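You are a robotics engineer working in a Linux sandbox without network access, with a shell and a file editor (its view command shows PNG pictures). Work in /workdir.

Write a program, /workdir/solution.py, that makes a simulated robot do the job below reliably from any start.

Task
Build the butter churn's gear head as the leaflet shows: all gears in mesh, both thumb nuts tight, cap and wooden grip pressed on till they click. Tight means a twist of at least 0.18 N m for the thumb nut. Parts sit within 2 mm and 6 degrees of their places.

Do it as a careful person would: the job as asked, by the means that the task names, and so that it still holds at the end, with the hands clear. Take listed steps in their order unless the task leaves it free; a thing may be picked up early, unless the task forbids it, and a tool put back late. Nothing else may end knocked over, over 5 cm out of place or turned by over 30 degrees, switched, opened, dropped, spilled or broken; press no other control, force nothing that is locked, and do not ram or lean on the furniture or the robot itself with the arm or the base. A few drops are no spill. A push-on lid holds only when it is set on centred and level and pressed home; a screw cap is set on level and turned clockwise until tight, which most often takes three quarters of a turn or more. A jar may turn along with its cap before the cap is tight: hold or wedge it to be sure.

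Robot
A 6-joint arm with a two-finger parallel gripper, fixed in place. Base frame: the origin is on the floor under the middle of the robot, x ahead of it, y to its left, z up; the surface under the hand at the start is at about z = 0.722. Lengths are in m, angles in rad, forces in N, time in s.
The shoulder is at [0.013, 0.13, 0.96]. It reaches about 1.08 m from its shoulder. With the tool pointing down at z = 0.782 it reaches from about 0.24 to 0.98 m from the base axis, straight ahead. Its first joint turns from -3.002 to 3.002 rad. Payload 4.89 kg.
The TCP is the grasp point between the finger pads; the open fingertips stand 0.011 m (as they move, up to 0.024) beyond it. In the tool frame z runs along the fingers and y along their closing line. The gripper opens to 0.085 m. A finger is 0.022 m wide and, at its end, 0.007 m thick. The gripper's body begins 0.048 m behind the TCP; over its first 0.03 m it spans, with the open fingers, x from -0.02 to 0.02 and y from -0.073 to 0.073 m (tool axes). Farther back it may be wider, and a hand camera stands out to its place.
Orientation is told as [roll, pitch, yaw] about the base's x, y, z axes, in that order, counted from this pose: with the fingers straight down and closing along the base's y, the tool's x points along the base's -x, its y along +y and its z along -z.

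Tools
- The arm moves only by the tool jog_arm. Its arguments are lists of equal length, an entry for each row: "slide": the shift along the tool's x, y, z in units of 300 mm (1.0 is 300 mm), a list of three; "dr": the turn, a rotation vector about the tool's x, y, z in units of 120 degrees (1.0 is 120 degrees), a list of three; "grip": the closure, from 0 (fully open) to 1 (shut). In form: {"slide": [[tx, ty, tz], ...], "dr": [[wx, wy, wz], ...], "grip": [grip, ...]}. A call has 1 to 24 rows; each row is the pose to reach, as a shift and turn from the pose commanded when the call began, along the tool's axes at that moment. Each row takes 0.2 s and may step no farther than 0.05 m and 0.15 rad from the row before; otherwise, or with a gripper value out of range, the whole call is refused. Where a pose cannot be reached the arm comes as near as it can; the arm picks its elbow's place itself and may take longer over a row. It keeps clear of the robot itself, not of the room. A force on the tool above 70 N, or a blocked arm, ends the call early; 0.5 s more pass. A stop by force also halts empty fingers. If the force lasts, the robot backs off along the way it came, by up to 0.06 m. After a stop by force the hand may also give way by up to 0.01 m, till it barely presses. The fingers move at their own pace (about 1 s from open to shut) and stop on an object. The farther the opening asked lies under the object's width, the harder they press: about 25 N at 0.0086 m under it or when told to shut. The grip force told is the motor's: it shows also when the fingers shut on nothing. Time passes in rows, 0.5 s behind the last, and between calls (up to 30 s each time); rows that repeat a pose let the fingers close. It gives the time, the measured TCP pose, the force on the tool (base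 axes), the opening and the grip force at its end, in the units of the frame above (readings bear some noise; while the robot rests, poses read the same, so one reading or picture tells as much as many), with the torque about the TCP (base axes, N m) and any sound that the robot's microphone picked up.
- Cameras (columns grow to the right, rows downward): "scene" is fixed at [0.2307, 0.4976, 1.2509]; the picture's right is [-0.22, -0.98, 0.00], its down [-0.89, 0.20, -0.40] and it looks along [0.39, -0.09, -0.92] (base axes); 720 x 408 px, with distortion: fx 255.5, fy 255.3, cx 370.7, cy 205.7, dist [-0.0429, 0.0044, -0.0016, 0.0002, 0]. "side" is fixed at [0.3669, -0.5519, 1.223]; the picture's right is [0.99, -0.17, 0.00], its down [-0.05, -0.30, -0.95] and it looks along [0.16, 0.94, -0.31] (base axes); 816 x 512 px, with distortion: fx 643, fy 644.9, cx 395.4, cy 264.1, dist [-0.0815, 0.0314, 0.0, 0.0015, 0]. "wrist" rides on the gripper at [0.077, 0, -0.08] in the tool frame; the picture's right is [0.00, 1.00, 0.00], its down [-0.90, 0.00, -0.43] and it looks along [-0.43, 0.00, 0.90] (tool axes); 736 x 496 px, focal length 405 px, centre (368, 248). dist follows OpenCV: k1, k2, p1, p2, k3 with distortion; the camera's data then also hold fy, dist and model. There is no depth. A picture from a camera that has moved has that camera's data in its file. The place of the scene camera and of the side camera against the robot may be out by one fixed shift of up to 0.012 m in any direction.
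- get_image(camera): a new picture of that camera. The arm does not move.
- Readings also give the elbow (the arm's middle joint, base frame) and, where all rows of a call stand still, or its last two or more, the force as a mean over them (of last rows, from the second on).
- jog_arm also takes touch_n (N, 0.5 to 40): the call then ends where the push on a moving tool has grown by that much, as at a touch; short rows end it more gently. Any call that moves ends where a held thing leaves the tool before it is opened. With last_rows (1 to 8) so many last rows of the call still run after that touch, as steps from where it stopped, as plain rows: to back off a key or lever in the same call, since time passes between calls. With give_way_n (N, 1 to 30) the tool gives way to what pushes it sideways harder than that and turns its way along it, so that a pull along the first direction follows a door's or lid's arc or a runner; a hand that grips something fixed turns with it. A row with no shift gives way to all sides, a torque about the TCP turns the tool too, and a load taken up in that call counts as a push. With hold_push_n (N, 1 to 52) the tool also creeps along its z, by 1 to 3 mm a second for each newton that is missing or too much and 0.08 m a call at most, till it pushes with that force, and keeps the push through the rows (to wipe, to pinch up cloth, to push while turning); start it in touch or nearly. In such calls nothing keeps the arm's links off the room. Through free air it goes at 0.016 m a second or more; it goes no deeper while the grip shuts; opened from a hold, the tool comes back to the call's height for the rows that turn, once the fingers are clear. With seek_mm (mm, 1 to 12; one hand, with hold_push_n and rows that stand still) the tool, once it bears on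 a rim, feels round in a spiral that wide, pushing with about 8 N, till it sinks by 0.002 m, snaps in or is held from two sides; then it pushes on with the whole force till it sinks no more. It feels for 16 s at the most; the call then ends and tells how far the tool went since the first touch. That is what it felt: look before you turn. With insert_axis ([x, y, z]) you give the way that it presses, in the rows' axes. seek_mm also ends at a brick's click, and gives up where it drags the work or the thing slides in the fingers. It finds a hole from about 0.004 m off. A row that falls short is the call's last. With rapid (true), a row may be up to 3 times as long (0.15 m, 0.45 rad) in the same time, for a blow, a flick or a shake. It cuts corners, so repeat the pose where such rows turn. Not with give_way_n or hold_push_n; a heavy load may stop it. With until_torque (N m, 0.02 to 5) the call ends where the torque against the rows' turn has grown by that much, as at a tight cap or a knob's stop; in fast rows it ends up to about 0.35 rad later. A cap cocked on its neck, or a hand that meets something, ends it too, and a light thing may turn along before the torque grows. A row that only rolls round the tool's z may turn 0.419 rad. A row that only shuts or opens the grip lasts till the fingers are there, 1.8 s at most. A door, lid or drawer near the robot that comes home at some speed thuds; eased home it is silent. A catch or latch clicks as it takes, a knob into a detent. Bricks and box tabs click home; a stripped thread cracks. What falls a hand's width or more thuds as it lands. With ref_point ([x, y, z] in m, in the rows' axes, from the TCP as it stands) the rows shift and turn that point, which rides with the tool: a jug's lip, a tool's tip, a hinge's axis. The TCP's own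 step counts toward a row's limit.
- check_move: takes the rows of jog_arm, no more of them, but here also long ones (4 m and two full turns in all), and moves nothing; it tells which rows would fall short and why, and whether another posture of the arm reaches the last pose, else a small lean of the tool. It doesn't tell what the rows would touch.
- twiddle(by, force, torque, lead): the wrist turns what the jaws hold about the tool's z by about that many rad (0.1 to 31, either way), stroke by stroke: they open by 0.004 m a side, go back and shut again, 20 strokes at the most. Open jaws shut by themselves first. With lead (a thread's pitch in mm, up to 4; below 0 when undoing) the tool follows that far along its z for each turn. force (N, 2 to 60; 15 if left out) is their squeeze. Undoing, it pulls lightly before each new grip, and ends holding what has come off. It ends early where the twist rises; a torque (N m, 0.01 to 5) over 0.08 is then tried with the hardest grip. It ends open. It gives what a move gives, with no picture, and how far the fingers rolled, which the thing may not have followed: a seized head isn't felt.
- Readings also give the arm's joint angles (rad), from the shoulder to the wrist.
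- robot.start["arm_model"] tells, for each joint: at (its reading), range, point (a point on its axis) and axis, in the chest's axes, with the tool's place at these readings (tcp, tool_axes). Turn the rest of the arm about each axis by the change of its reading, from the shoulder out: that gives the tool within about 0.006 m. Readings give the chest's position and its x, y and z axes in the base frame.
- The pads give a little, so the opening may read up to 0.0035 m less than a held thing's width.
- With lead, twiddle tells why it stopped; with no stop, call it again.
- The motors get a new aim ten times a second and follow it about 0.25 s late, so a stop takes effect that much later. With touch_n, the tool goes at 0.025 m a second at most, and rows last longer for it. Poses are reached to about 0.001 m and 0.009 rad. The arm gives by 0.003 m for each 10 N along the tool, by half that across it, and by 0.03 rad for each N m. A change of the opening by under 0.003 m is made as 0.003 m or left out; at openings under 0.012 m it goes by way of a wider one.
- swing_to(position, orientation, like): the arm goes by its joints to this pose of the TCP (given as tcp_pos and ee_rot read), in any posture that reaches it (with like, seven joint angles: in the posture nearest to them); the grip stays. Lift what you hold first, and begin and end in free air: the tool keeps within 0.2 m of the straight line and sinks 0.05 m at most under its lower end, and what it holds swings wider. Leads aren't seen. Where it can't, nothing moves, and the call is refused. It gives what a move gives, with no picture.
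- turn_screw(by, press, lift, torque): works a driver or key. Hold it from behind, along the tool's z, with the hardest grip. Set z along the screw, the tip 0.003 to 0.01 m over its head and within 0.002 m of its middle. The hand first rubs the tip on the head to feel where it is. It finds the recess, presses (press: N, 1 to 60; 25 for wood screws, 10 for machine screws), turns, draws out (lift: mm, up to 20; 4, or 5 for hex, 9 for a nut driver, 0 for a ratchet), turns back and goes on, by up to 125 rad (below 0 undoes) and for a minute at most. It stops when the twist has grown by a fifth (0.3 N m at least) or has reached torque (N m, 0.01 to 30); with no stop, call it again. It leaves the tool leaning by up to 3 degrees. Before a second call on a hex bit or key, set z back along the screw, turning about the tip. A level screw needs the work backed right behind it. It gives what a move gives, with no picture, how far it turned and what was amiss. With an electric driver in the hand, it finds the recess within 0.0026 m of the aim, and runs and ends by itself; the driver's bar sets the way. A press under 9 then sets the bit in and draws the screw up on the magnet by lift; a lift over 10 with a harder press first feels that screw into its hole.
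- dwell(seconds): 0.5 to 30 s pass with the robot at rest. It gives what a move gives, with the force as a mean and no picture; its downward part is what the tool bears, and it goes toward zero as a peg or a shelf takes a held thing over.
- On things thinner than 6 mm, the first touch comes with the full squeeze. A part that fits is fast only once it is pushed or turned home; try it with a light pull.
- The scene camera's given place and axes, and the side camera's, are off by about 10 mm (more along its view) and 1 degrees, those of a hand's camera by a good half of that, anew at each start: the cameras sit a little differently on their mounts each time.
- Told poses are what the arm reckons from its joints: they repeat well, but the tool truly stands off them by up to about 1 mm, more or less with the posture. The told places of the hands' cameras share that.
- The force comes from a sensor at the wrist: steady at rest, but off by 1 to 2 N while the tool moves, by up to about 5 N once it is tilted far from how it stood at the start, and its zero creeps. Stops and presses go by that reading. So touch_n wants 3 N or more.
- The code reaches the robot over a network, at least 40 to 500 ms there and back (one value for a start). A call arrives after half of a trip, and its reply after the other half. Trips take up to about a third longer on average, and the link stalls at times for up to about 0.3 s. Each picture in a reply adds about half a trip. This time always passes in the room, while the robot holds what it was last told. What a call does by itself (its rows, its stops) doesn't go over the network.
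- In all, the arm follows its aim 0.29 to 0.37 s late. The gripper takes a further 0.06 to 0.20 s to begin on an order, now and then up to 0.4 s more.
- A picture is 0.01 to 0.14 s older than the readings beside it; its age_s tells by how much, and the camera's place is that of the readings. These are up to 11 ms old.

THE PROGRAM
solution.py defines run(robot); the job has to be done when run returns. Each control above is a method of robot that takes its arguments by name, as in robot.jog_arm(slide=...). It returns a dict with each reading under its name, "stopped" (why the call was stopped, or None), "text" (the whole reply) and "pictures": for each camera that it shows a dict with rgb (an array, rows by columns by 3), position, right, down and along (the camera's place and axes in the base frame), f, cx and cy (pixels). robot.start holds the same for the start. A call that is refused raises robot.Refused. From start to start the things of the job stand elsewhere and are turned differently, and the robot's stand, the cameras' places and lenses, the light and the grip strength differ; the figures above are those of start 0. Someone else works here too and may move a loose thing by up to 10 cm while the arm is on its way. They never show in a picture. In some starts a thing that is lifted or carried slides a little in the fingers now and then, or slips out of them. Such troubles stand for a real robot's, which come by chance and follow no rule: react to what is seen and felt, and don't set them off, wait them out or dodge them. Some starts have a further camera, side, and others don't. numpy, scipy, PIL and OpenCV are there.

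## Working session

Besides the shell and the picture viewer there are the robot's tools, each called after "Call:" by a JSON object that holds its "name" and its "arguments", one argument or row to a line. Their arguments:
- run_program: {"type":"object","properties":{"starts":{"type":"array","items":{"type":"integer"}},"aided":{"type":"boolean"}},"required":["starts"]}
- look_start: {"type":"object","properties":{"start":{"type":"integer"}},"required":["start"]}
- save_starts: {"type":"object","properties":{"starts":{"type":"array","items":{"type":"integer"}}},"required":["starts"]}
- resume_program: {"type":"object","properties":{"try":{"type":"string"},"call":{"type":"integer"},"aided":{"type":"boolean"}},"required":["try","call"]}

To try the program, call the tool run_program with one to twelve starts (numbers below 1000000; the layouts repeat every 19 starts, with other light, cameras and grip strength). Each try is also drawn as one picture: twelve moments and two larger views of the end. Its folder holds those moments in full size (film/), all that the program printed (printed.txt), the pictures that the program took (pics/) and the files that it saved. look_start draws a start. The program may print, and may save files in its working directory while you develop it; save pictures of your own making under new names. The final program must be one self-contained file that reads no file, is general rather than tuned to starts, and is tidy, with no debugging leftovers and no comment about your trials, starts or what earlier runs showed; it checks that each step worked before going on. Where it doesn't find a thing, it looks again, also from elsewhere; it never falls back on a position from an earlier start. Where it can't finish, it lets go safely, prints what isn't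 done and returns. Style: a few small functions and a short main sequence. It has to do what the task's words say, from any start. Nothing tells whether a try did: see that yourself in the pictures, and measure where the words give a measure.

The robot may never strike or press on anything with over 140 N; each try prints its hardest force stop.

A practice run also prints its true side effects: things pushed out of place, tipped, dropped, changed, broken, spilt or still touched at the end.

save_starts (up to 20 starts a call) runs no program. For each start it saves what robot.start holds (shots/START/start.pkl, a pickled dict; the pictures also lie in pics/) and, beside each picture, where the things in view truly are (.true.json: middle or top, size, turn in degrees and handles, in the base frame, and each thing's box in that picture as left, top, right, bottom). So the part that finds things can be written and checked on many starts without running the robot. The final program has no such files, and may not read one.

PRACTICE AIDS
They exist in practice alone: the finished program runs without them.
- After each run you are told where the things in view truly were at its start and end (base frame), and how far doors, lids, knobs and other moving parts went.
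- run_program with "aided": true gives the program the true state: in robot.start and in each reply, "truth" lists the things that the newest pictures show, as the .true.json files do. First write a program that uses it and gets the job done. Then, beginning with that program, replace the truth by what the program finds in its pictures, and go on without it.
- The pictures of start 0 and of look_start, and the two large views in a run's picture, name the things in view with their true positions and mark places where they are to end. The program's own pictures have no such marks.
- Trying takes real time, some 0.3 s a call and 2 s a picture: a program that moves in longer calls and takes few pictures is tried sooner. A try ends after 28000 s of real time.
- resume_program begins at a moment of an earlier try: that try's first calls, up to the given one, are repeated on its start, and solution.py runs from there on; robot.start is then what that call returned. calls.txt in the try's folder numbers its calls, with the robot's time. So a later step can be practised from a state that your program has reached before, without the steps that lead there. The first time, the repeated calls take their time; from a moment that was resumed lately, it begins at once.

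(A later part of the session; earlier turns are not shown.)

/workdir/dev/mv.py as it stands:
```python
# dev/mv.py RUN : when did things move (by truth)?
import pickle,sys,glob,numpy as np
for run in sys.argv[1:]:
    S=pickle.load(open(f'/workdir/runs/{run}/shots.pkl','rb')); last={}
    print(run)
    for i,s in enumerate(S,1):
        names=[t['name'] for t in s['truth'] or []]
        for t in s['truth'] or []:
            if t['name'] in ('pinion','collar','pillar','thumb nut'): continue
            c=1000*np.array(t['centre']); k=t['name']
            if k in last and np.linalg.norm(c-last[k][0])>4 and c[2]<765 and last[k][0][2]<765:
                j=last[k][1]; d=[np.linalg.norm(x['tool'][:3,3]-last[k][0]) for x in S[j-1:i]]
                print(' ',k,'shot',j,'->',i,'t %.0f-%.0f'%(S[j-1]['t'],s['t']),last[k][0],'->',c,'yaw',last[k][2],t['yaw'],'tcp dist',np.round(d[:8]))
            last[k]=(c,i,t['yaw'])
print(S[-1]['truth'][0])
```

```bash
cd /workdir; for s in 62; do echo "#### $s"; awk '/===== crank/{f=1} f' runs/022_start$s/log.txt | head -70 | cut -c1-200; done
```

```text
#### 62
1319.2 ===== crank -52.9 call 464 shot 124 cpu 114
1328.7  case [-0.07  0.35 -0.46 -0.03 -0.04  0.05] s 0.59 ERR [-0.8 -0.5 -0.4] truetilt 0 yaw -135
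1328.7 inspect NONE s 0.08 shot 126
1328.7 remedy fit call 469
1344.4 located crank [281.7 745.6 747.9] tilt 0.0 yaw 136 ERR [-0.3 -0.4 -1.1] truetilt 0 yaw 136 s 0.62 shot 128
1344.4 plan [0, 0] tip [38.85  0.    2.25]
1358.0 reached [-0.51  0.07  0.07  0.09  0.    0.19] crank [282.  745.1 747.9] tilt 0.1 yaw 136 ERR [-0.  -0.9 -1.1] truetilt 0 yaw 136
1361.7 took w 16.0 F [ 0.2  0.3 -0.3]
1365.9  hold [ 0.89 -0.07  0.63 -0.06 -0.2   0.11] s 0.69/0.69 crank [569.4 411.3 892.8] tilt 0.1 yaw -142 ERR [-0.6 -0.7 -1.2] truetilt 0 yaw -142 shot 130
1365.9  case [ 0.34 -0.02  0.08  0.01 -0.01 -0.1 ] s 0.31 ERR [-1.  -0.7 -0.4] truetilt 0 yaw -135
1368.4  hold [ 0.12  0.    0.15 -0.06 -0.05 -0.  ] s 0.69/0.69 crank [569.3 411.3 856.3] tilt 0.3 yaw -142 ERR [-0.7 -0.7  0.3] truetilt 0 yaw -142 shot 131
1368.4  case [-0.16 -0.13  0.16  0.01 -0.02  0.01] s 0.25 ERR [-1.  -0.5 -0.2] truetilt 0 yaw -135
1375.2 let go F [-0.9  0.1  3.7] p [570.3 412.1 833.7]
1389.6  case [0. 0. 0. 0. 0. 0.] s 0.04 ERR [ 4.  -2.5 -0.2] truetilt 0 yaw -136
1389.6 TROUBLE in inspect the case is not where it was call 495 shot 133
1400.7 REFIND case [ 0.97 -4.71 -0.69  0.23  0.07 -1.38] s [0.34 0.32 0.34] ERR [-0.2  0.2 -0.9] truetilt 0 yaw -136 shot 135
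1419.5  case [ 0.18  0.21  0.12 -0.01 -0.15 -0.06] s 0.35 ERR [-0.1  0.  -0.8] truetilt 0 yaw -136
1419.5 inspect [-0.02  0.19  1.96 -1.16  5.47  9.46] crank [573.3 404.2 822.2] tilt 5.5 yaw -127 ERR [ 0.3  0.2 -0.8] truetilt 5 yaw -127 s 0.60 shot 137
1419.5 remedy true_up call 505
1419.5 TRUE_UP
1419.5 plan [5, 5] tip [38.85  0.   -3.75]
1438.2 reached [ 0.08 -0.06 -0.1   0.01 -0.06  0.09] crank [573.2 404.1 822.2] tilt 5.4 yaw -127 ERR [ 0.2  0.1 -0.8] truetilt 5 yaw -127
1443.7 let go F [ 1.  -1.4  3.8] p [569.5 409.5 828.3]
1456.7  case [0.31 0.15 0.32 0.02 0.07 0.04] s 0.42 ERR [-0.3 -0.3 -0.4] truetilt 0 yaw -136
1456.7 inspect [-0.28 -0.12  2.11 -0.18  5.43  3.85] crank [569.8 406.8 822.8] tilt 5.4 yaw -132 ERR [-0.2 -0.2 -0.2] truetilt 5 yaw -132 s 0.63 shot 140
1456.7 remedy true_up call 520
1456.7 TRUE_UP
1456.7 plan [5, 5] tip [38.85  0.   -3.75]
1474.6 reached [ 0.2  -0.04 -0.09  0.13 -0.27  0.02] crank [569.7 406.8 822.9] tilt 5.1 yaw -132 ERR [-0.3 -0.2 -0.1] truetilt 5 yaw -132
1480.0 let go F [ 0.  -0.3  3.9] p [569.  409.3 828.4]
1493.1  case [-0.25 -0.29 -0.2  -0.02 -0.03  0.  ] s 0.55 ERR [-0.3  0.1 -0.6] truetilt 0 yaw -136
1493.1 inspect [-0.25 -0.04  1.94 -0.94  5.69  4.09] crank [570.1 406.8 822.2] tilt 5.7 yaw -132 ERR [ 0.1 -0.2 -0.8] truetilt 5 yaw -132 s 0.64 shot 143
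1493.1 remedy true_up call 535
1493.1 TRUE_UP
1493.1 plan [6, 6] tip [38.85  0.   -3.75]
1510.7 reached [ 0.19  0.16  0.15  0.08 -0.2  -0.01] crank [570.1 406.6 822.5] tilt 5.5 yaw -132 ERR [ 0.1 -0.4 -0.5] truetilt 5 yaw -132
1516.2 let go F [2.7 0.1 2.4] p [569.2 410.  828.6]
1529.1  case [ 0.07  0.12 -0.11  0.02 -0.05  0.01] s 0.55 ERR [-0.2 -0.  -0.7] truetilt 0 yaw -136
1529.1 inspect [-0.14 -0.07  1.97 -0.41  5.66  3.74] crank [569.8 407.  822.2] tilt 5.6 yaw -132 ERR [-0.2 -0.  -0.8] truetilt 5 yaw -132 s 0.64 shot 146
1529.1 remedy true_up call 550
1529.1 TRUE_UP
1529.1 plan [6, 6] tip [38.85  0.   -3.75]
1546.5 reached [ 0.14 -0.12  0.15  0.07 -0.23  0.05] crank [569.7 407.  822.5] tilt 5.3 yaw -132 ERR [-0.3 -0.  -0.5] truetilt 5 yaw -132
1552.2 let go F [-0.4 -0.8  4.1] p [569.1 409.5 828.5]
1564.9  case [ 0.13 -0.07 -0.03  0.08  0.05 -0.02] s 0.53 ERR [-0.5 -0.  -0.8] truetilt 0 yaw -136
1564.9 inspect [-0.23  0.01  1.87 -0.37  5.6   3.71] crank [569.6 407.  822.1] tilt 5.5 yaw -132 ERR [-0.4  0.  -0.9] truetilt 5 yaw -133 s 0.61 shot 149
1564.9 remedy true_up call 565
1564.9 TRUE_UP
1564.9 plan [6, 6] tip [38.85  0.   -3.75]
1582.4 reached [ 0.03  0.06  0.2   0.09 -0.27  0.  ] crank [569.7 407.  822.5] tilt 5.3 yaw -132 ERR [-0.3  0.  -0.5] truetilt 5 yaw -133
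1587.8 let go F [0.  0.  3.6] p [568.9 409.9 828.2]
1600.8  case [-0.2   0.02  0.13 -0.05  0.01 -0.01] s 0.55 ERR [-0.3  0.1 -0.6] truetilt 0 yaw -136
1600.8 inspect [-0.29  0.01  1.88 -1.01  5.52  3.7 ] crank [570.  407.  822.3] tilt 5.6 yaw -132 ERR [ 0.   0.  -0.7] truetilt 5 yaw -133 s 0.63 shot 152
1600.8 remedy true_up call 580
1600.8 TRUE_UP
1600.8 plan [6, 6] tip [38.85  0.   -3.75]
1617.8 reached [ 0.23 -0.06  0.09  0.13 -0.27  0.01] crank [569.8 406.9 822.6] tilt 5.3 yaw -132 ERR [-0.2 -0.1 -0.4] truetilt 5 yaw -133
1623.4 let go F [-0.4 -0.3  4. ] p [569.  409.6 829.2]
1636.4  case [-0.1   0.33 -0.15 -0.01 -0.06  0.02] s 0.55 ERR [ 0.1 -0.1 -0.8] truetilt 0 yaw -136
1636.4 inspect [-0.15 -0.15  2.08 -0.82  5.6   3.63] crank [570.1 407.  822.3] tilt 5.6 yaw -132 ERR [ 0.1 -0.  -0.7] truetilt 5 yaw -133 s 0.63 shot 155
1636.4 remedy true_up call 595
1636.4 TRUE_UP
1636.4 plan [6, 6] tip [38.85 -0.   -3.75]
1654.2 reached [ 0.11 -0.18  0.01  0.06 -0.21  0.03] crank [569.9 407.  822.4] tilt 5.3 yaw -132 ERR [-0.1  0.  -0.6] truetilt 5 yaw -133
1659.6 let go F [-0.3 -0.5  4.3] p [569.5 409.4 828.8]
1672.7  case [ 0.13 -0.34  0.2   0.04  0.04  0.01] s 0.55 ERR [-0.3  0.1 -0.6] truetilt 0 yaw -136
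1672.7 inspect [-0.2   0.05  1.86 -0.96  5.5   3.6 ] crank [569.9 407.  822.3] tilt 5.5 yaw -132 ERR [-0.1  0.  -0.7] truetilt 5 yaw -133 s 0.63 shot 158
1672.7 remedy true_up call 610
1672.7 TRUE_UP
1672.7 plan [6, 6] tip [38.85 -0.   -3.75]
```

```bash
cd /workdir; for s in 57 58 59 68; do echo "#### $s"; awk '/===== crank/{f=1} f' runs/022_start$s/log.txt | grep -E "=====|inspect|STOP|TROUBLE|remedy|end real" | cut -c1-190 | sed 's/the force on the tool changed by as much as was asked; the commanded pose now lie/touch/'; done
```

```text
#### 57
1085.9 ===== crank -52.9 call 403 shot 112 cpu 85
1094.5 inspect NONE s 0.10 shot 114
1094.5 remedy fit call 408
1155.5 inspect [-0.2  -0.19  1.74  0.33  5.23  0.25] crank [611.3 409.3 820.6] tilt 6.7 yaw -150 ERR [ 0.3  0.3 -0.4] truetilt 7 yaw -150 s 0.61 shot 121
1155.5 ===== wooden grip 29.1 call 435 shot 121 cpu 101
1213.2 inspect [ 0.72  0.3  -0.76  0.26  0.83  0.  ] wooden grip [571.4 386.  836.8] tilt 6.4 yaw -150 ERR [-0.6 -0.  -0.2] truetilt 7 yaw 9 s 0.76 shot 128
1213.2 remedy press call 461
1224.9    STOP call 464 stopped in row 13: touch  p [566.7 382.8 886.1] F [-1.1  1.1  3.5] w 0.0
1234.1    STOP call 468  HEARD snap p [564.3 381.9 877.6] F [-18.6  -9.6  33.4] w 0.0
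1247.0 inspect [0. 0. 0. 0. 0. 0.] wooden grip [572.2 386.5 835.7] tilt 7.6 yaw -150 ERR [0.2 0.5 0.7] truetilt 8 yaw 9 s 0.78 shot 130
1247.0 ===== crank -52.9 call 474 shot 130 cpu 110
1257.4 inspect [-0.07 -0.16  3.17  0.57  5.74  0.6 ] crank [611.3 409.2 821.9] tilt 7.1 yaw -149 ERR [ 0.3  0.2 -0.1] truetilt 8 yaw -149 s 0.65 shot 132
1257.4 remedy true_up call 479
1290.8 inspect [ 0.01  0.27  1.82 -0.06  4.73 -0.08] crank [611.6 409.3 821. ] tilt 6.1 yaw -150 ERR [-0.4  0.3  0. ] truetilt 7 yaw -150 s 0.66 shot 135
1290.8 ===== axle cap -52.9 call 494 shot 135 cpu 122
1329.9    STOP call 513 stopped in row 8: touchs  p [646.3 428.6 854.9] F [-0.7  1.4  1. ] w 21.7
1335.2    STOP call 514 stopped in row 4: it sank and bears again, or is held from two sides; the commanded pose is now the   p [644.9 428.7 849.3] F [0.  1.6 2.2] w 21.7
1349.7 inspect [-0.32  0.32  1.29  0.58  0.05 -0.  ] axle cap [646.1 429.5 830.3] tilt 1.4 yaw -150 ERR [0.1 0.5 0.3] truetilt 1 yaw -82 s 0.91 shot 142
1349.7 remedy press call 522
1361.1    STOP call 525 stopped in row 12: touch  p [645.4 429.6 862.6] F [-0.9  1.   2.7] w 0.0
1367.9    STOP call 528  HEARD snap p [645.5 430.  861.2] F [-6.7 -1.8 27.7] w 0.0
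1381.1 inspect [ 0.03  0.02 -0.04  0.43  0.2  -0.  ] axle cap [645.6 429.3 829.4] tilt 1.5 yaw -150 ERR [-0.4 -0.7  0.4] truetilt 2 yaw -82 s 0.91 shot 144
1381.1 ===== crank -52.9 call 534 shot 144 cpu 132
1391.5 inspect [ 0.03  0.02  1.55 -0.99  4.34  0.67] crank [611.5 408.7 821.4] tilt 5.9 yaw -149 ERR [-0.5 -0.3  0.4] truetilt 7 yaw -149 s 0.60 shot 146
1399.8 end real 2595 cpu 138
#### 58
1229.0 ===== crank -52.9 call 457 shot 130 cpu 106
1237.6 inspect NONE s 0.07 shot 132
1237.6 remedy fit call 462
1287.3 inspect [-0.29  0.16  1.69  1.06  5.25  0.44] crank [564.7 351.5 820.9] tilt 6.7 yaw -141 ERR [ 0.7 -0.5 -0.1] truetilt 6 yaw -141 s 0.65 shot 139
1287.3 ===== wooden grip 29.1 call 488 shot 139 cpu 120
1345.4 inspect [-0.33 -0.12  0.78  0.14  0.28 -0.  ] wooden grip [529.1 323.4 837.7] tilt 6.7 yaw -141 ERR [0.1 0.4 0.7] truetilt 7 yaw 52 s 0.78 shot 146
1345.4 remedy press call 514
1355.4    STOP call 517 stopped in row 12: touch  p [524.1 320.  886.8] F [-0.3 -0.4  1.3] w 0.0
1364.4    STOP call 521  HEARD snap p [522.4 318.1 879.2] F [-18.3 -15.8  31.9] w 0.0
1375.9 inspect [0. 0. 0. 0. 0. 0.] wooden grip [530.1 322.8 836.6] tilt 7.2 yaw -140 ERR [ 0.1 -0.2  0.6] truetilt 8 yaw 51 s 0.77 shot 148
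1375.9 ===== crank -52.9 call 527 shot 148 cpu 129
1386.0 inspect [-0.34 -0.13  2.99  1.35  5.59  1.01] crank [564.7 351.9 822.1] tilt 7.2 yaw -140 ERR [-0.3 -0.1  0.1] truetilt 8 yaw -140 s 0.68 shot 150
1386.0 remedy true_up call 532
1417.2 inspect [ 0.07 -0.53  1.91  0.02  4.93  0.76] crank [565.  352.2 821.2] tilt 6.3 yaw -141 ERR [-0.   0.2  0.2] truetilt 6 yaw -141 s 0.67 shot 153
1417.2 ===== axle cap -52.9 call 547 shot 153 cpu 141
1466.3 inspect [ 0.08 -0.02  1.44  0.42 -0.06  0.  ] axle cap [596.2 377.  831. ] tilt 1.3 yaw -141 ERR [0.2 0.  1. ] truetilt 1 yaw 156 s 0.86 shot 160
1466.3 remedy press call 573
1478.2    STOP call 576 stopped in row 12: touch  p [595.4 376.5 862.8] F [-0.1 -0.1  0.9] w 0.0
1482.7    STOP call 578  HEARD snap p [595.5 376.9 861.6] F [-4.4 -2.6 20. ] w 0.0
1494.6 inspect [ 0.17 -0.37  0.18  0.52 -0.18 -0.  ] axle cap [596.  377.1 829.4] tilt 1.2 yaw -141 ERR [-0.   0.1  0.4] truetilt 1 yaw 156 s 0.87 shot 162
1494.6 ===== crank -52.9 call 584 shot 162 cpu 149
1504.6 inspect [-0.04 -0.48  1.76  0.39  4.88  1.09] crank [565.2 351.9 820.9] tilt 6.2 yaw -140 ERR [ 0.2 -0.1 -0.1] truetilt 6 yaw -141 s 0.64 shot 164
1512.5 end real 3087 cpu 155
#### 59
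1233.4 ===== crank -52.9 call 408 shot 112 cpu 96
1243.5 inspect NONE s 0.06 shot 114
1243.5 remedy fit call 413
1308.0 inspect [-0.15 -0.19  2.25 -0.82  5.98 -4.58] crank [600.3 415.8 822.5] tilt 5.8 yaw 137 ERR [ 0.3 -0.2 -0.5] truetilt 6 yaw 137 s 0.60 shot 121
1308.0 remedy true_up call 439
1345.2 inspect [-0.1   0.22  2.2   0.13  5.42 -1.94] crank [599.2 414.3 822.8] tilt 5.3 yaw 140 ERR [ 0.2  0.3 -0.2] truetilt 5 yaw 139 s 0.60 shot 124
1345.2 ===== wooden grip 29.1 call 454 shot 124 cpu 118
1409.5 inspect [-0.15  0.28  1.33 -1.58  0.45 -0.  ] wooden grip [564.9 444.  839.6] tilt 6.2 yaw 140 ERR [-0.1  0.  -0.4] truetilt 6 yaw -140 s 0.77 shot 131
1409.5 remedy press call 480
1424.7    STOP call 483 stopped in row 14: touch  p [560.8 448.4 886.9] F [-0.3  0.1  1.1] w 0.0
1429.8    STOP call 485  HEARD snap p [561.3 449.  879.4] F [-5.9  3.9 18.7] w 0.0
1443.9 inspect [0. 0. 0. 0. 0. 0.] wooden grip [564.3 444.6 835. ] tilt 9.1 yaw 140 ERR [ 0.3  0.6 -3. ] truetilt 8 yaw -139 s 0.76 shot 133
1443.9 ===== crank -52.9 call 491 shot 133 cpu 129
1456.7 inspect [-0.28  0.01  3.75  0.73  8.23 -1.75] crank [598.9 414.7 822.5] tilt 8.2 yaw 140 ERR [-0.1 -0.3 -0.5] truetilt 8 yaw 140 s 0.66 shot 135
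1456.7 remedy true_up call 496
1494.2 inspect [ 0.16  0.32  2.09 -0.09  5.38 -2.09] crank [599.3 414.5 822.3] tilt 5.2 yaw 139 ERR [ 0.3  0.5 -0.7] truetilt 5 yaw 139 s 0.65 shot 138
1494.2 ===== axle cap -52.9 call 511 shot 138 cpu 142
1540.4    STOP call 530 stopped in row 7: touchs  p [630.7 388.8 855.9] F [-0.2 -0.3  0.1] w 21.5
1547.4    STOP call 531 stopped in row 4: it sank and bears again, or is held from two sides; the commanded pose is now the   p [630.3 387.8 850.4] F [-0.5  1.3  0.5] w 21.5
1563.1 inspect [-0.18 -0.15  1.85 -0.27  0.41  0.  ] axle cap [630.5 388.4 831.3] tilt 0.1 yaw 142 ERR [0.5 0.4 0.3] truetilt 0 yaw -135 s 0.90 shot 145
1563.1 remedy press call 539
1577.0    STOP call 542 stopped in row 11: touch  p [630.8 388.6 863.5] F [-0.1  0.1  0.1] w 0.0
1579.5    STOP call 543  HEARD snap p [630.5 388.8 862.2] F [-2.3  0.6 11.7] w 0.0
1593.5 inspect [ 0.12 -0.25  0.58 -0.38  0.41 -0.  ] axle cap [630.3 388.5 830.6] tilt 0.2 yaw 142 ERR [0.3 0.5 0.6] truetilt 0 yaw -135 s 0.91 shot 147
1593.5 ===== crank -52.9 call 549 shot 147 cpu 153
1605.2 inspect [ 0.02  0.    2.22 -0.02  5.2  -2.45] crank [599.6 414.4 822.8] tilt 5.1 yaw 139 ERR [-0.4 -0.6 -0.2] truetilt 5 yaw 139 s 0.64 shot 149
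1613.3 end real 2980 cpu 159
#### 68
1386.9 ===== crank -52.9 call 521 shot 142 cpu 118
1396.0 inspect NONE s 0.12 shot 144
1396.0 remedy fit call 526
1450.7 inspect [-0.11  0.59  1.16  0.99  5.21 -3.36] crank [458.6 402.1 820. ] tilt 6.3 yaw -134 ERR [ 0.6  0.1 -2. ] truetilt 6 yaw -134 s 0.58 shot 151
1450.7 remedy true_up call 552
1485.4 inspect [-0.23  0.55  1.36  0.47  5.39 -1.79] crank [459.5 401.4 820.1] tilt 6.4 yaw -133 ERR [ 0.5  0.4 -1.9] truetilt 6 yaw -133 s 0.59 shot 154
1485.4 ===== wooden grip 29.1 call 567 shot 154 cpu 141
1544.0 inspect [-0.35 -0.11  0.11 -0.42  0.89  0.  ] wooden grip [428.6 367.9 836.7] tilt 6.8 yaw -133 ERR [ 0.6 -0.1 -0.3] truetilt 7 yaw 61 s 0.77 shot 161
1544.0 remedy press call 593
1554.5    STOP call 596 stopped in row 13: touch  p [424.1 363.5 884.3] F [0.5 0.2 2.1] w 0.0
1559.2    STOP call 598  HEARD snap p [425.7 364.7 876.9] F [-3.8 -4.7 19.7] w 0.0
1571.4 inspect [0. 0. 0. 0. 0. 0.] wooden grip [427.9 367.9 834.4] tilt 8.6 yaw -133 ERR [-0.1 -0.1 -0.6] truetilt 9 yaw 59 s 0.76 shot 163
1571.4 ===== crank -52.9 call 604 shot 163 cpu 150
1581.8 inspect [-0.28 -0.07  3.5  -0.93  7.61 -1.49] crank [459.3 401.3 820.6] tilt 8.6 yaw -133 ERR [ 1.3  0.3 -1.4] truetilt 9 yaw -133 s 0.66 shot 165
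1581.8 remedy true_up call 609
1614.0 inspect [-0.1   0.32  1.63 -0.49  4.98 -1.59] crank [459.6 401.1 820.8] tilt 5.9 yaw -133 ERR [ 0.6  0.1 -0.2] truetilt 7 yaw -132 s 0.63 shot 168
1614.0 ===== axle cap -52.9 call 624 shot 168 cpu 162
1653.9    STOP call 643 stopped in row 9: touchs  p [486.8 432.1 855. ] F [-0.2  0.2  0.1] w 21.5
1659.3    STOP call 644 stopped in row 4: it sank and bears again, or is held from two sides; the commanded pose is now the   p [486.  431.3 849.1] F [1.1 0.4 1.5] w 21.5
1672.8 inspect [ 0.24 -0.46  1.09  0.09 -0.18  0.  ] axle cap [486.  431.1 830.2] tilt 0.8 yaw -131 ERR [1.  0.1 0.2] truetilt 1 yaw 114 s 0.84 shot 175
1672.8 remedy press call 652
1685.2    STOP call 655 stopped in row 12: touch  p [485.2 430.8 862.1] F [0.7 0.3 1.5] w 0.0
1689.9    STOP call 657  HEARD snap p [485.9 430.7 860.6] F [-0.6 -2.6 19.2] w 0.0
1702.3 inspect [ 0.22 -0.16 -0.23  0.25  0.17 -0.  ] axle cap [486.4 431.2 828.9] tilt 1.2 yaw -131 ERR [ 0.4  0.2 -0.1] truetilt 1 yaw 114 s 0.85 shot 177
1702.3 ===== crank -52.9 call 663 shot 177 cpu 171
1712.6 inspect [ 0.01  0.11  1.39 -0.    4.79 -1.5 ] crank [459.6 401.5 820.6] tilt 5.7 yaw -133 ERR [ 0.6  0.5 -1.4] truetilt 6 yaw -132 s 0.63 shot 179
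1720.5 end real 3185 cpu 177
```

```bash
cd /workdir; for s in 57 58 59 60 61 62 66 67 68 69 70 75; do echo "#### $s $(grep -m1 ' case gear' runs/022_start$s/log.txt | cut -c1-160)"; done; for s in 57 58 59 62 68; do echo "## $s"; awk '/===== crank/{exit} {print}' runs/022_start$s/log.txt | grep -E "inspect \[" | awk '{print}' | cut -c1-75; done
```

```text
#### 57   39.3 case gear case [601.9 403.1 778.8] tilt 1.5 yaw -149 ERR [-0.1  0.1  0.8] truetilt 1 yaw -149 [-7.14  3.64  2.47 -0.39 -0.21 -0.06]
#### 58   37.9 case gear case [563.6 353.2 779.6] tilt 1.1 yaw -144 ERR [-0.4  0.2  0.6] truetilt 1 yaw -144 [-5.35 -0.67 -7.17  0.11  0.17 -0.37]
#### 59   46.1 case gear case [588.6 421.9 780.5] tilt 0.1 yaw 142 ERR [-0.4 -0.1 -0.5] truetilt 0 yaw 142 [-5.57 -4.48  4.83 -0.12  0.27 -0.34]
#### 60   43.1 case gear case [632.5 420.5 781.2] tilt 0.1 yaw -45 ERR [0.5 0.5 0.2] truetilt 0 yaw -45 [-1.46 -1.96 12.57 -0.2   0.8  -0.47]
#### 61   39.1 case gear case [640.1 479.6 780.4] tilt 0.1 yaw -52 ERR [ 0.1 -0.4 -0.6] truetilt 0 yaw -52 [-2.07  0.11 -4.82 -0.46  0.54 -0.41]
#### 62   42.8 case gear case [564.  397.6 781.2] tilt 0.0 yaw -134 ERR [ 0.  -0.4  0.2] truetilt 0 yaw -134 [-3.48  2.25 -4.92 -0.02 -0.12 -0.49]
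#### 66   45.2 case gear case [605.3 438.5 780.9] tilt 0.1 yaw -45 ERR [-0.7  0.5 -0.1] truetilt 0 yaw -45 [-0.92  1.96  3.7  -0.2  -0.09 -0.13]
#### 67   45.0 case gear case [565.6 556.  782.4] tilt 0.6 yaw -21 ERR [-0.4  0.   1.4] truetilt 0 yaw -21 [-2.13 -5.35 11.13 -0.03 -0.26  0.04]
#### 68   39.9 case gear case [453.2 392.  778.5] tilt 1.0 yaw -131 ERR [ 0.2 -0.  -0.5] truetilt 1 yaw -131 [ 0.58 -3.92 -5.69 -0.34 -0.11  0.39]
#### 69   38.2 case gear case [609.1 445.4 779.4] tilt 1.2 yaw 55 ERR [0.1 0.4 0.4] truetilt 1 yaw 55 [-0.61  1.78  2.49  0.22 -0.12  0.15]
#### 70   49.0 case gear case [609.  393.1 780.9] tilt 0.1 yaw -135 ERR [-0.   0.1 -0.1] truetilt 0 yaw -135 [-2.08  3.5  -1.17 -0.3   0.13  0.45]
#### 75   44.0 case gear case [610.7 434.4 781.2] tilt 0.3 yaw -44 ERR [ 0.7 -0.6  0.2] truetilt 0 yaw -44 [ 1.19  0.76  0.2  -0.2   0.27 -0.29]
## 57
 167.6 inspect [ 0.27  0.1   0.22  0.2  -0.13  0.  ] wide bush [647.8 429.9
 212.6 inspect [-0.2   0.15 -0.17 -0.07  0.18  2.08] pinion [567.8 382.8 75
 259.9 inspect [-0.02  0.11 -0.15  0.03  0.26 15.1 ] pinion [541.5 367.3 75
 308.4 inspect [ 0.01  0.28 -0.14 -0.21  0.11  1.51] double gear [604.5 404
 364.8 inspect [-0.3   0.05  0.37  0.02  0.26  0.12] drive gear [647.4 429.
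 415.1 inspect [ 0.08 -0.39 -0.12 -0.27  0.2  -0.  ] pillar [692.2 456.8 76
 465.5 inspect [ 0.35 -0.04 -0.33 -0.32 -0.19  0.  ] pillar [511.7 349.6 76
 510.1 inspect [-0.4  -0.09 -0.06  0.03 -0.   -0.  ] collar [567.7 382.8 77
 564.3 inspect [-0.1   0.28 -0.1  -0.   -0.03 -0.  ] collar [540.5 368.1 77
 619.0 inspect [-0.06  0.22 -0.36  0.    0.02 -0.24] bridge [601.4 403.4 78
 661.5 inspect [-0.07 -0.02  5.74 -0.16  0.01  0.  ] thumb nut [691.6 456.1
 852.4 inspect [-0.15 -0.05 -0.24 -0.08  0.13 -0.  ] thumb nut [691.5 456.1
 895.7 inspect [ 0.03 -0.07  5.65 -0.03  0.19 -0.  ] thumb nut [509.7 350.6
1085.9 inspect [ 0.02 -0.16 -0.46 -0.15 -0.18  0.  ] thumb nut [509.6 350.9
## 58
 163.4 inspect [-0.06  0.31  0.12 -0.07 -0.08 -0.  ] wide bush [606.8 384.4
 210.7 inspect [ 0.27 -0.1  -0.24  0.15  0.02 14.46] pinion [530.9 329.6 75
 267.1 inspect [ 0.14  0.06 -0.24  0.54  0.17  9.3 ] pinion [506.7 311.8 75
 372.5 inspect [-0.12 -0.09 -0.27  0.04 -0.05 -1.37] double gear [565.8 355
 429.2 inspect [-0.31  0.03  0.17  0.06  0.23  0.21] drive gear [606.4 384.
 479.0 inspect [-0.04  0.32 -0.11  0.02  0.37  0.  ] pillar [648.7 414.8 76
 529.4 inspect [ 0.15 -0.25 -0.67  0.14  0.05  0.  ] pillar [478.4 291.5 76
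 573.8 inspect [-0.09 -0.12 -0.13 -0.25  0.65  0.  ] collar [530.8 329.5 77
 618.5 inspect [-0.22  0.04 -0.23 -0.15  0.26  0.  ] collar [506.8 311.7 77
 746.8 inspect [-0.45 -1.06 -0.16  0.44 -0.23 -0.3 ] bridge [555.1 346.1 78
 791.1 inspect [-0.34  0.19  5.51  0.34 -0.26 -0.  ] thumb nut [637.7 410. 
 985.9 inspect [-0.33  0.16 -0.41  0.42 -0.35 -0.  ] thumb nut [637.2 410. 
1033.8 inspect [ 0.1  -0.94  6.47  0.39 -0.48 -0.  ] thumb nut [472.5 279.4
1229.0 inspect [ 0.18 -0.93  0.47  0.38 -0.42 -0.  ] thumb nut [472.2 279.3
## 59
 191.7 inspect [-0.3  -0.08  0.32  0.27  0.32  0.  ] wide bush [630.6 388.7
 245.3 inspect [-0.15 -0.28 -0.11  0.3  -0.03  5.6 ] pinion [557.2 446.7 76
 300.9 inspect [ 0.24 -0.08 -0.1   0.04  0.35 15.24] pinion [532.8 465.8 76
 355.8 inspect [ 0.16 -0.33 -0.1  -0.14  0.14  4.55] double gear [590.8 420
 436.5 inspect [ 0.3  -0.41  0.63  0.09  0.32 84.92] drive gear [629.9 388.
 501.9 inspect [-0.25 -1.11  0.25 -0.42  0.81  0.  ] pillar [671. 357. 768.
 560.0 inspect [-0.74 -0.69 -0.68 -0.56  0.67  0.  ] pillar [506.5 486.6 76
 614.1 inspect [-0.06 -0.63 -0.04 -0.56  0.35  0.  ] collar [557.  446.8 77
 669.3 inspect [-0.1  -0.41 -0.15  0.45  0.16 -0.  ] collar [533.2 465.7 77
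 731.1 inspect [-0.64 -0.41  0.09 -0.11  0.3  -0.14] bridge [589.  421.1 78
 782.6 inspect [ 0.07 -0.59  6.31 -0.18  0.2  -0.  ] thumb nut [671.  356.6
 982.6 inspect [-0.05 -0.54  0.38 -0.34  0.26  0.  ] thumb nut [670.9 356.5
1034.7 inspect [0.05 0.02 5.54 0.09 0.2  0.  ] thumb nut [506.3 486.6 802.6
1233.4 inspect [ 0.06 -0.02 -0.48  0.01  0.04 -0.  ] thumb nut [506.1 486.6
## 62
 175.9 inspect [-0.39  0.15  0.1   0.2  -0.19 -0.  ] wide bush [601.5 435.6
 225.1 inspect [-0.11  0.16 -0.3  -0.17 -0.11 14.72] pinion [535.9 368.6 76
 282.0 inspect [ 0.1   0.1  -0.44 -0.46 -0.11 12.3 ] pinion [515.  347.  76
 333.9 inspect [-0.05  0.41 -0.29  0.07  0.12  2.75] double gear [566.  398
 464.9 inspect [ 0.11  0.11 10.05  0.02 -0.74  0.16] drive gear [601.2 435.
 527.4 inspect [-0.77  0.28  0.08  0.31  0.26 82.19] drive gear [601.2 435.
 583.3 inspect [-0.61  0.38 -0.61  0.34  0.31 -0.  ] pillar [637.1 472.3 76
 640.5 inspect [-0.   -0.12 -0.64  0.22  0.09 -0.  ] pillar [490.3 322.2 76
 691.1 inspect [ 0.05  0.18  0.03 -0.07  0.46  0.  ] collar [535.6 368.3 77
 763.4 inspect [-0.53  0.01  0.03  0.28  0.18 -0.  ] collar [514.6 347.2 77
 824.7 inspect [ 0.43  0.49 -0.42 -0.24  0.05  0.12] bridge [563.6 396.5 78
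 871.9 inspect [-0.29  0.47  5.85  0.27  0.14  0.  ] thumb nut [637.2 472.3
1070.8 inspect [-0.16  0.73 -0.14  0.82 -0.28 -0.  ] thumb nut [637.4 472.2
1121.6 inspect [-0.17  0.2   5.15  0.15 -0.24  0.  ] thumb nut [489.8 322.8
1319.2 inspect [-0.07  0.77 -0.38  0.47 -0.13  0.  ] thumb nut [489.8 322.5
## 68
 239.2 inspect [-0.08 -0.04  0.13  0.67 -0.37  0.  ] wide bush [487.9 432.5
 331.7 inspect [ 0.34  0.12 -0.19  0.28  0.09 15.68] pinion [427.3 361.  75
 380.1 inspect [ 0.22  0.3  -0.32  0.19 -0.07 24.33] pinion [407.8 338.1 75
 427.9 inspect [-0.05  0.12 -0.4   0.13 -0.21  2.61] double gear [455.2 394
 497.3 inspect [ 0.39 -0.16 10.12  0.59 -0.66  0.2 ] drive gear [487.  432.
 556.7 inspect [-0.18  0.04 -0.02  0.38  0.1  86.53] drive gear [487.6 431.
 608.0 inspect [ 0.42  0.02 -0.82  0.12  0.11 -0.  ] pillar [521.3 471.2 76
 718.7 inspect [ 0.39  0.61 -0.84 -0.15 -0.07 -0.  ] pillar [384.6 311.6 76
 764.1 inspect [-0.2   0.1  -0.33  0.75 -0.87 -0.  ] collar [426.9 361.7 77
 826.6 inspect [ 0.16  0.35 -0.62  0.9  -0.27  0.  ] collar [406.9 338.1 77
 879.5 inspect [-0.43 -0.14 -0.67  0.14 -0.09 -0.1 ] bridge [453.3 392.1 78
 925.0 inspect [-0.3  -0.29  5.48  0.16  0.46 -0.  ] thumb nut [521.1 471.4
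1127.4 inspect [-0.41 -0.27 -0.53  0.08  0.27  0.  ] thumb nut [521.1 471.6
1184.1 inspect [-0.21  0.07  5.62 -0.54 -0.28 -0.  ] thumb nut [383.3 312.2
1386.9 inspect [-0.15 -0.09 -0.46 -0.18 -0.04  0.  ] thumb nut [383.1 312.2
```

```bash
cd /workdir; for s in 57 58 59 60 61 62 66 67 68 69 70 75; do echo "#### $s"; grep -E "TROUBLE|SLID|left the tool|thud|REARR|scan missing" runs/022_start$s/log.txt | grep -v "case is not where" | cut -c1-190 | head -24; done
```

```text
#### 57
#### 58
 275.5 scan missing ['double gear', 'wooden grip'] -> ['double gear']
 318.0 scan missing ['double gear'] -> []
1267.1  hold SLID [-0.2   0.05 -1.71  0.48  1.47  0.2 ] s 0.40/0.62 crank [563.5 350.2 888.3] tilt 2.8 yaw -140 ERR [ 0.5  0.2 -0.7] truetilt 3 yaw -140 shot 136
#### 59
 331.3  hold SLID [ 1.38  1.2  -1.66  0.76 -1.29  0.67] s 0.34/0.47 double gear [591.9 419.2 841.9] tilt 1.5 yaw -83 ERR [ 1.9 -0.8 -1.1] truetilt 0 yaw -146 shot 47
1533.1  hold SLID [ 0.37 -0.55 -0.22 -1.93 -0.83  0.01] s 0.51/0.61 axle cap [630.7 388.5 883.3] tilt 2.5 yaw -143 ERR [-0.3 -0.5  0.3] truetilt 1 yaw -134 shot 142
#### 60
 401.2  hold SLID [-1.92 -0.09 -3.12 -0.11  2.   -0.16] s 0.17/0.61 drive gear [444.2 453.5 799.9] tilt 1.4 yaw 32 ERR [ 0.2  0.5 -0.1] truetilt 1 yaw 32 shot 57
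 563.0  hold SLID [-1.56 -0.04 -5.38  0.03  1.53 -0.08] s 0.14/0.62 drive gear [445.6 453.  799.5] tilt 1.3 yaw 32 ERR [-0.4  0.   0.5] truetilt 1 yaw 32 shot 79
 710.2    STOP call 317 stopped in row 11: the held thing left the tool; the commanded pose is now the measured one HEARD thud p [ 512.6  393.6 1048.4] F [-0.5  0.8  0.6] w 0.0
 710.2 TROUBLE in refind_case the arm stopped on its way (stopped in row 11: the held thing left the tool; the commanded pose is now the measured one) call 317 shot 98
 710.2 TROUBLE in install the drive gear is not in its place call 317 shot 98
#### 61
 710.4 TROUBLE in install the drive gear is not in its place call 336 shot 103
#### 62
 361.7    STOP call 169 stopped in row 6: the held thing left the tool; the commanded pose is now the measured one  p [186.3 651.7 861.3] F [-0.4  0.   0.6] w 0.0
 361.7 TROUBLE in take the arm stopped on its way (stopped in row 6: the held thing left the tool; the commanded pose is now the measured one) call 169 shot 53
 728.0  hold SLID [ 2.91 -0.11  1.55 -0.09 -8.65 -0.  ] s 0.55/0.86 collar [514.8 347.4 832.8] tilt 171.2 yaw 46 ERR [ 0.8  1.4 -2.2] truetilt 179 yaw -45 shot 94
1744.9 TROUBLE in install the crank is not in its place call 640 shot 164
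#### 66
 379.7 TROUBLE in take the fingers missed the drive gear call 170 shot 53
 439.6  hold SLID [ 1.51 -0.69  2.14 -0.82 -4.63  0.04] s 0.47/0.62 drive gear [570.1 475.5 906.3] tilt 4.6 yaw 135 ERR [-0.9  0.5  0.3] truetilt 5 yaw 45 shot 61
 536.1  hold SLID [ 1.19 -0.13  0.94 -0.22 -4.57 -0.41] s 0.48/0.62 drive gear [568.8 475.6 904.7] tilt 4.7 yaw 134 ERR [-0.2 -0.4 -0.3] truetilt 5 yaw 44 shot 74
 633.0 TROUBLE in take the fingers missed the drive gear call 276 shot 86
 692.7  hold SLID [ 1.47  0.04  2.06 -0.06 -5.11 -0.47] s 0.48/0.61 drive gear [568.3 475.1 905.6] tilt 4.8 yaw 134 ERR [-0.7  0.1  0.6] truetilt 5 yaw 44 shot 94
 733.6 TROUBLE in install the drive gear is not in its place call 317 shot 99
#### 67
  85.9 scan missing all -> ['pillar']
 125.7 scan missing ['pillar'] -> ['pillar']
 199.2 scan missing ['pillar'] -> []
 309.8 scan missing ['wooden grip'] -> []
 760.5 TROUBLE in install the drive gear is not in its place call 333 shot 103
#### 68
 141.7 TROUBLE in take the fingers missed the wide bush call 61 shot 25
 172.2 scan missing ['wooden grip', 'wide bush'] -> []
 261.2    STOP call 117 stopped in row 6: the held thing left the tool; the commanded pose is now the measured one  p [684.4 442.4 824. ] F [-0.3  0.3  0. ] w 0.0
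 261.2 TROUBLE in take the arm stopped on its way (stopped in row 6: the held thing left the tool; the commanded pose is now the measured one) call 117 shot 41
 514.3  hold SLID [-0.33  0.15 -6.19  0.22  0.3  -0.16] s 0.20/0.62 drive gear [485.6 430.2 896. ] tilt 1.3 yaw -131 ERR [ 0.6  0.2 -1. ] truetilt 1 yaw 50 shot 75
 634.0    STOP call 311 stopped in row 9: the held thing left the tool; the commanded pose is now the measured one HEARD thud p [505.6 252.5 875.9] F [0.  0.4 0.7] w 0.0
 634.0 TROUBLE in thread_on the arm stopped on its way (stopped in row 9: the held thing left the tool; the commanded pose is now the measured one) call 311 shot 88
 667.4 scan missing ['pillar'] -> []
#### 69
 223.9 scan missing ['pillar'] -> []
 455.6    STOP call 220 stopped in row 13: the held thing left the tool; the commanded pose is now the measured one HEARD thud p [433.6 675.2 848.5] F [ 0.4 -0.5  0.4] w 0.0
 455.6 TROUBLE in set_down the arm stopped on its way (stopped in row 13: the held thing left the tool; the commanded pose is now the measured one) call 220 shot 69
 573.5    STOP call 275 stopped in row 10: the held thing left the tool; the commanded pose is now the measured one HEARD thud p [552.4 446.3 943.4] F [ 1.1 -1.2  0.5] w 0.0
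 573.5 TROUBLE in thread_on the arm stopped on its way (stopped in row 10: the held thing left the tool; the commanded pose is now the measured one) call 275 shot 85
 603.8 scan missing ['drive gear'] -> []
 654.3  hold SLID [-2.3   0.1  -3.09  0.11  2.28  0.  ] s 0.22/0.62 drive gear [515.  509.9 801.3] tilt 2.3 yaw 41 ERR [ 0.  -0.1  0.3] truetilt 3 yaw 41 shot 98
 670.5 TROUBLE in install the drive gear is not in its place call 321 shot 100
#### 70
 330.2 scan missing ['wooden grip'] -> []
1243.5 TROUBLE in install the drive gear is not in its place call 509 shot 112
#### 75
 762.9 TROUBLE in install the drive gear is not in its place call 333 shot 103
```

```bash
cd /workdir; for s in 62 68 69; do echo "#### $s"; grep -A9 -E "STOP.*left the tool" runs/022_start$s/log.txt | grep -E "STOP|located|plan|scan|survey" | cut -c1-170; done; echo; grep -B8 -A12 "missed the wide" runs/022_start68/log.txt | cut -c1-170; ls runs/022_start60 runs/022_start60/film; tail -5 runs/022_start60/printed.txt
```

```text
#### 62
 361.7    STOP call 169 stopped in row 6: the held thing left the tool; the commanded pose is now the measured one  p [186.3 651.7 861.3] F [-0.4  0.   0.6] w 0.0
 399.1 located drive gear [185.6 649.8 759.7] tilt 0.1 yaw 46 ERR [-0.4 -0.2 -0.3] truetilt 0 yaw 46 s 0.57 shot 59
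 399.1 plan [0, 0] tip [-0.   0.  45.5]
#### 68
 261.2    STOP call 117 stopped in row 6: the held thing left the tool; the commanded pose is now the measured one  p [684.4 442.4 824. ] F [-0.3  0.3  0. ] w 0.0
 291.5 located pinion [684.3 442.5 738.6] tilt 0.0 yaw 12 ERR [ 0.3 -0.5 -0.4] truetilt 0 yaw 162 s 0.56 shot 47
 291.5 plan [0, 1] tip [ 0.  -0.   9.5]
 634.0    STOP call 311 stopped in row 9: the held thing left the tool; the commanded pose is now the measured one HEARD thud p [505.6 252.5 875.9] F [0.  0.4 0.7] w 0.0
 667.4 scan missing ['pillar'] -> []
 677.1 located pillar [588.5 212.  746.5] tilt 0.0 yaw -0 ERR [ 0.5 -0.  -0.5] truetilt 0 yaw 21 s 0.78 shot 96
 677.1 plan [0, 1] tip [-0. -0.  7.]
#### 69
 455.6    STOP call 220 stopped in row 13: the held thing left the tool; the commanded pose is now the measured one HEARD thud p [433.6 675.2 848.5] F [ 0.4 -0.5  0.4] w 
 488.3 located drive gear [429.9 673.6 759.4] tilt 0.0 yaw 23 ERR [-0.1  0.6 -0.6] truetilt 0 yaw 23 s 0.62 shot 75
 488.3 plan [0, 1] tip [ 0.   0.  45.5]
 573.5    STOP call 275 stopped in row 10: the held thing left the tool; the commanded pose is now the measured one HEARD thud p [552.4 446.3 943.4] F [ 1.1 -1.2  0.5] w 
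 603.8 scan missing ['drive gear'] -> []
 618.0 located drive gear [516.1 510.1 759.6] tilt 0.1 yaw 41 ERR [ 0.1  0.1 -0.4] truetilt 0 yaw 41 s 0.59 shot 93
 618.0 plan [0, 1] tip [-0.  -0.  45.5]

  39.9 case gear case [453.2 392.  778.5] tilt 1.0 yaw -131 ERR [ 0.2 -0.  -0.5] truetilt 1 yaw -131 [ 0.58 -3.92 -5.69 -0.34 -0.11  0.39]
  39.9 ===== wide bush -52.9 call 22 shot 10 cpu 7
  75.3 survey shot 22
 115.0 located wide bush [692.9 373.6 735.8] tilt 0.0 yaw 45 ERR [ 0.9 -0.4 -1.2] truetilt 0 yaw -96 s 0.80 shot 24
 115.0 plan [0, 1] tip [0.  0.  3.5]
 136.2 reached [-0.18 -0.05 -0.22 -0.07  0.09  0.  ] wide bush [692.8 373.5 735.6] tilt 0.1 yaw 45 ERR [ 0.8 -0.5 -1.4] truetilt 0 yaw -96
 138.0 let go F [-0.1  0.3  0.6] p [692.3 374.  758.3]
 141.7 TROUBLE in take the fingers missed the wide bush call 61 shot 25
 152.1 REFIND case [-0.46 -0.28  0.05 -0.12  0.05 -0.03] s [0.53 0.15 0.52] ERR [ 0.3  0.4 -0.4] truetilt 1 yaw -131 shot 27
 163.8  case [ 0.67  0.18 -0.17  0.04 -0.1  -0.  ] s 0.60 ERR [ 0.1 -0.1 -0.6] truetilt 1 yaw -131
 163.8 inspect NONE s 0.04 shot 29
 163.8 remedy fit call 71
 172.2 scan missing ['wooden grip', 'wide bush'] -> []
 183.8 located wide bush [650.5 282.9 736.2] tilt 0.0 yaw -0 ERR [ 0.5 -0.1 -0.8] truetilt 0 yaw -96 s 0.81 shot 33
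 183.8 plan [0, 1] tip [-0.  -0.   3.5]
 204.2 reached [ 0.21  0.08  0.09 -0.09  0.    0.  ] wide bush [650.8 283.  736.3] tilt 0.1 yaw -0 ERR [ 0.8 -0.  -0.7] truetilt 0 yaw -96
 207.7 took w 21.1 F [ 0.1  0.3 -0.1]
 210.7  hold [-0.2  -0.21 -0.12 -0.04  0.27 -0.  ] s 0.70/0.70 wide bush [485.7 430.9 878.9] tilt 0.6 yaw 34 ERR [ 0.7 -0.1 -0.1] truetilt 1 yaw -61 shot 35
 210.7  case [-0.3  -0.21 -0.05  0.05  0.01  0.07] s 0.45 ERR [ 0.   0.3 -0.7] truetilt 1 yaw -131
 212.4  hold [-0.14 -0.05  0.11 -0.07  0.21  0.  ] s 0.70/0.71 wide bush [486.9 431.3 843.5] tilt 0.7 yaw 34 ERR [ 0.9 -0.7 -0.5] truetilt 1 yaw -61 shot 36
runs/022_start60:
calls.txt
film
film.png
log.txt
pics
printed.txt
shots.pkl
solution.py
state_101.pkl
state_129.pkl
state_156.pkl
state_22.pkl
state_75.pkl

runs/022_start60/film:
00_0s.png
01_32s.png
02_60s.png
03_83s.png
04_146s.png
05_185s.png
06_237s.png
07_296s.png
08_375s.png
09_470s.png
10_597s.png
11_712s.png
Trying again: the case is not where it was.
Trying again: the case is not where it was.
Trying again: the case is not where it was.
Trying again: the arm stopped on its way (stopped in row 11: the held thing left the tool; the commanded pose is now the measured one).
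Not done: the drive gear is not in its place.
```

```bash
cd /workdir; awk '/===== bridge/{f=1} /===== thumb/{exit} f' runs/022_start58/log.txt | cut -c1-200; ./py dev/mv.py 022_start62 | tail -12; sed -n '478,497p' runs/022_start62/calls.txt | cut -c1-200
```

```text
 618.5 ===== bridge 0 call 324 shot 99 cpu 86
 628.3 located bridge [900.9 208.3 746.3] tilt 0.3 yaw -45 ERR [-0.1  0.3  0.3] truetilt 0 yaw -45 s 0.83 shot 101
 628.3 plan [0, 1] tip [ 0. -0. -6.]
 637.6 reached [ 0.07  0.13 -0.08  0.38 -0.09 -0.04] bridge [901.  208.3 746.2] tilt 0.7 yaw -45 ERR [-0.   0.3  0.2] truetilt 0 yaw -45
 640.9 took w 38.1 F [-0.1  0.  -1.7]
 645.0  hold [-0.06 -0.11  0.11 -0.17 -0.06  0.15] s 0.80/0.81 bridge [588.6 315.6 876.8] tilt 1.1 yaw -144 ERR [ 0.6  0.6 -0.2] truetilt 2 yaw -144 shot 103
 645.0  case [-0.    0.05 -0.22 -0.04 -0.05 -0.01] s 0.52 ERR [-0.3  0.1  0.2] truetilt 1 yaw -144
 647.1  hold [-0.09 -0.01  0.06 -0.14  0.02 -0.  ] s 0.74/0.74 bridge [562.7 352.  841.4] tilt 1.2 yaw -144 ERR [-0.3 -0.   0.4] truetilt 2 yaw -144 shot 104
 647.1  case [0. 0. 0. 0. 0. 0.] s 0.10 ERR [-0.3  0.1  0.2] truetilt 1 yaw -144
 656.7    STOP call 344 stopped in row 11: the force on the tool changed by as much as was asked; the commanded pose now lie  p [563.1 352.  804.1] F [ 0.3 -0.1  0.3] w 38.1
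 662.2    STOP call 345 stopped in row 4: it sank and bears again, or is held from two sides; the commanded pose is now the   p [562.3 353.3 804.1] F [ 0.2  0.1 -0.4] w 38.1
 663.6    STOP call 346 stopped in row 4: the force on the tool changed by as much as was asked; the commanded pose now lies  p [562.6 353.4 804.1] F [0.3 0.4 1.6] w 38.1
 682.0    STOP call 348 stopped in row 3: the force on the tool changed by as much as was asked; the commanded pose now lies  p [559.8 347.1 802.9] F [ 1.3 -2.4  1.3] w 38.1
 700.3    STOP call 350 stopped in row 3: the force on the tool changed by as much as was asked; the commanded pose now lies  p [555.4 344.8 802.2] F [-0.8 -0.3  2.6] w 38.1
 705.8    STOP call 351 stopped in row 4: it sank and bears again, or is held from two sides; the commanded pose is now the   p [555.3 346.5 802.1] F [ 0.3  0.1 -0.4] w 38.1
 705.8 let go F [ 0.3  0.1 -0.4] p [555.3 346.5 802.1]
 721.6  case [0. 0. 0. 0. 0. 0.] s -0.01 ERR [8.7 8.1 0.2] truetilt 1 yaw -142
 721.6 TROUBLE in inspect the case is not where it was call 359 shot 106
 731.8 REFIND case [10.91  1.67 -0.18 -0.07  0.36  2.58] s [0.12 0.06 0.12] ERR [ 0.6  0.1 -0.1] truetilt 1 yaw -142 shot 108
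 746.8  case [ 0.12 -0.04 -0.02  0.02 -0.01 -0.12] s 0.21 ERR [ 0.5  0.1 -0.2] truetilt 1 yaw -142
 746.8 inspect [-0.45 -1.06 -0.16  0.44 -0.23 -0.3 ] bridge [555.1 346.1 785.1] tilt 1.2 yaw -142 ERR [0.1 0.1 0.1] truetilt 1 yaw -142 s 0.80 shot 110
022_start62
  wide bush shot 131 -> 132 t 1368-1385 [601. 435. 758.] -> [597. 437. 758.] yaw -100.0 -90.0 tcp dist [113. 168.]
{'name': 'gear case', 'centre': [0.559, 0.4, 0.781], 'size': [0.25, 0.104, 0.1], 'yaw': -136.0, 'tilt': 0, 'foot_top_z': [0.731, 0.83]}
478 1354.3 s jog_arm
479 1355.5 s jog_arm
480 1358.0 s jog_arm
481 1359.6 s jog_arm
482 1361.7 s jog_arm
483 1365.9 s jog_arm
484 1366.2 s get_image
485 1368.4 s jog_arm
486 1368.6 s get_image
487 1370.3 s jog_arm
488 1375.2 s jog_arm
489 1376.6 s jog_arm
490 1378.7 s jog_arm
491 1380.7 s jog_arm
492 1384.6 s jog_arm
493 1384.8 s get_image
494 1389.6 s jog_arm
495 1389.8 s get_image
496 1392.2 s jog_arm
497 1396.1 s jog_arm
```

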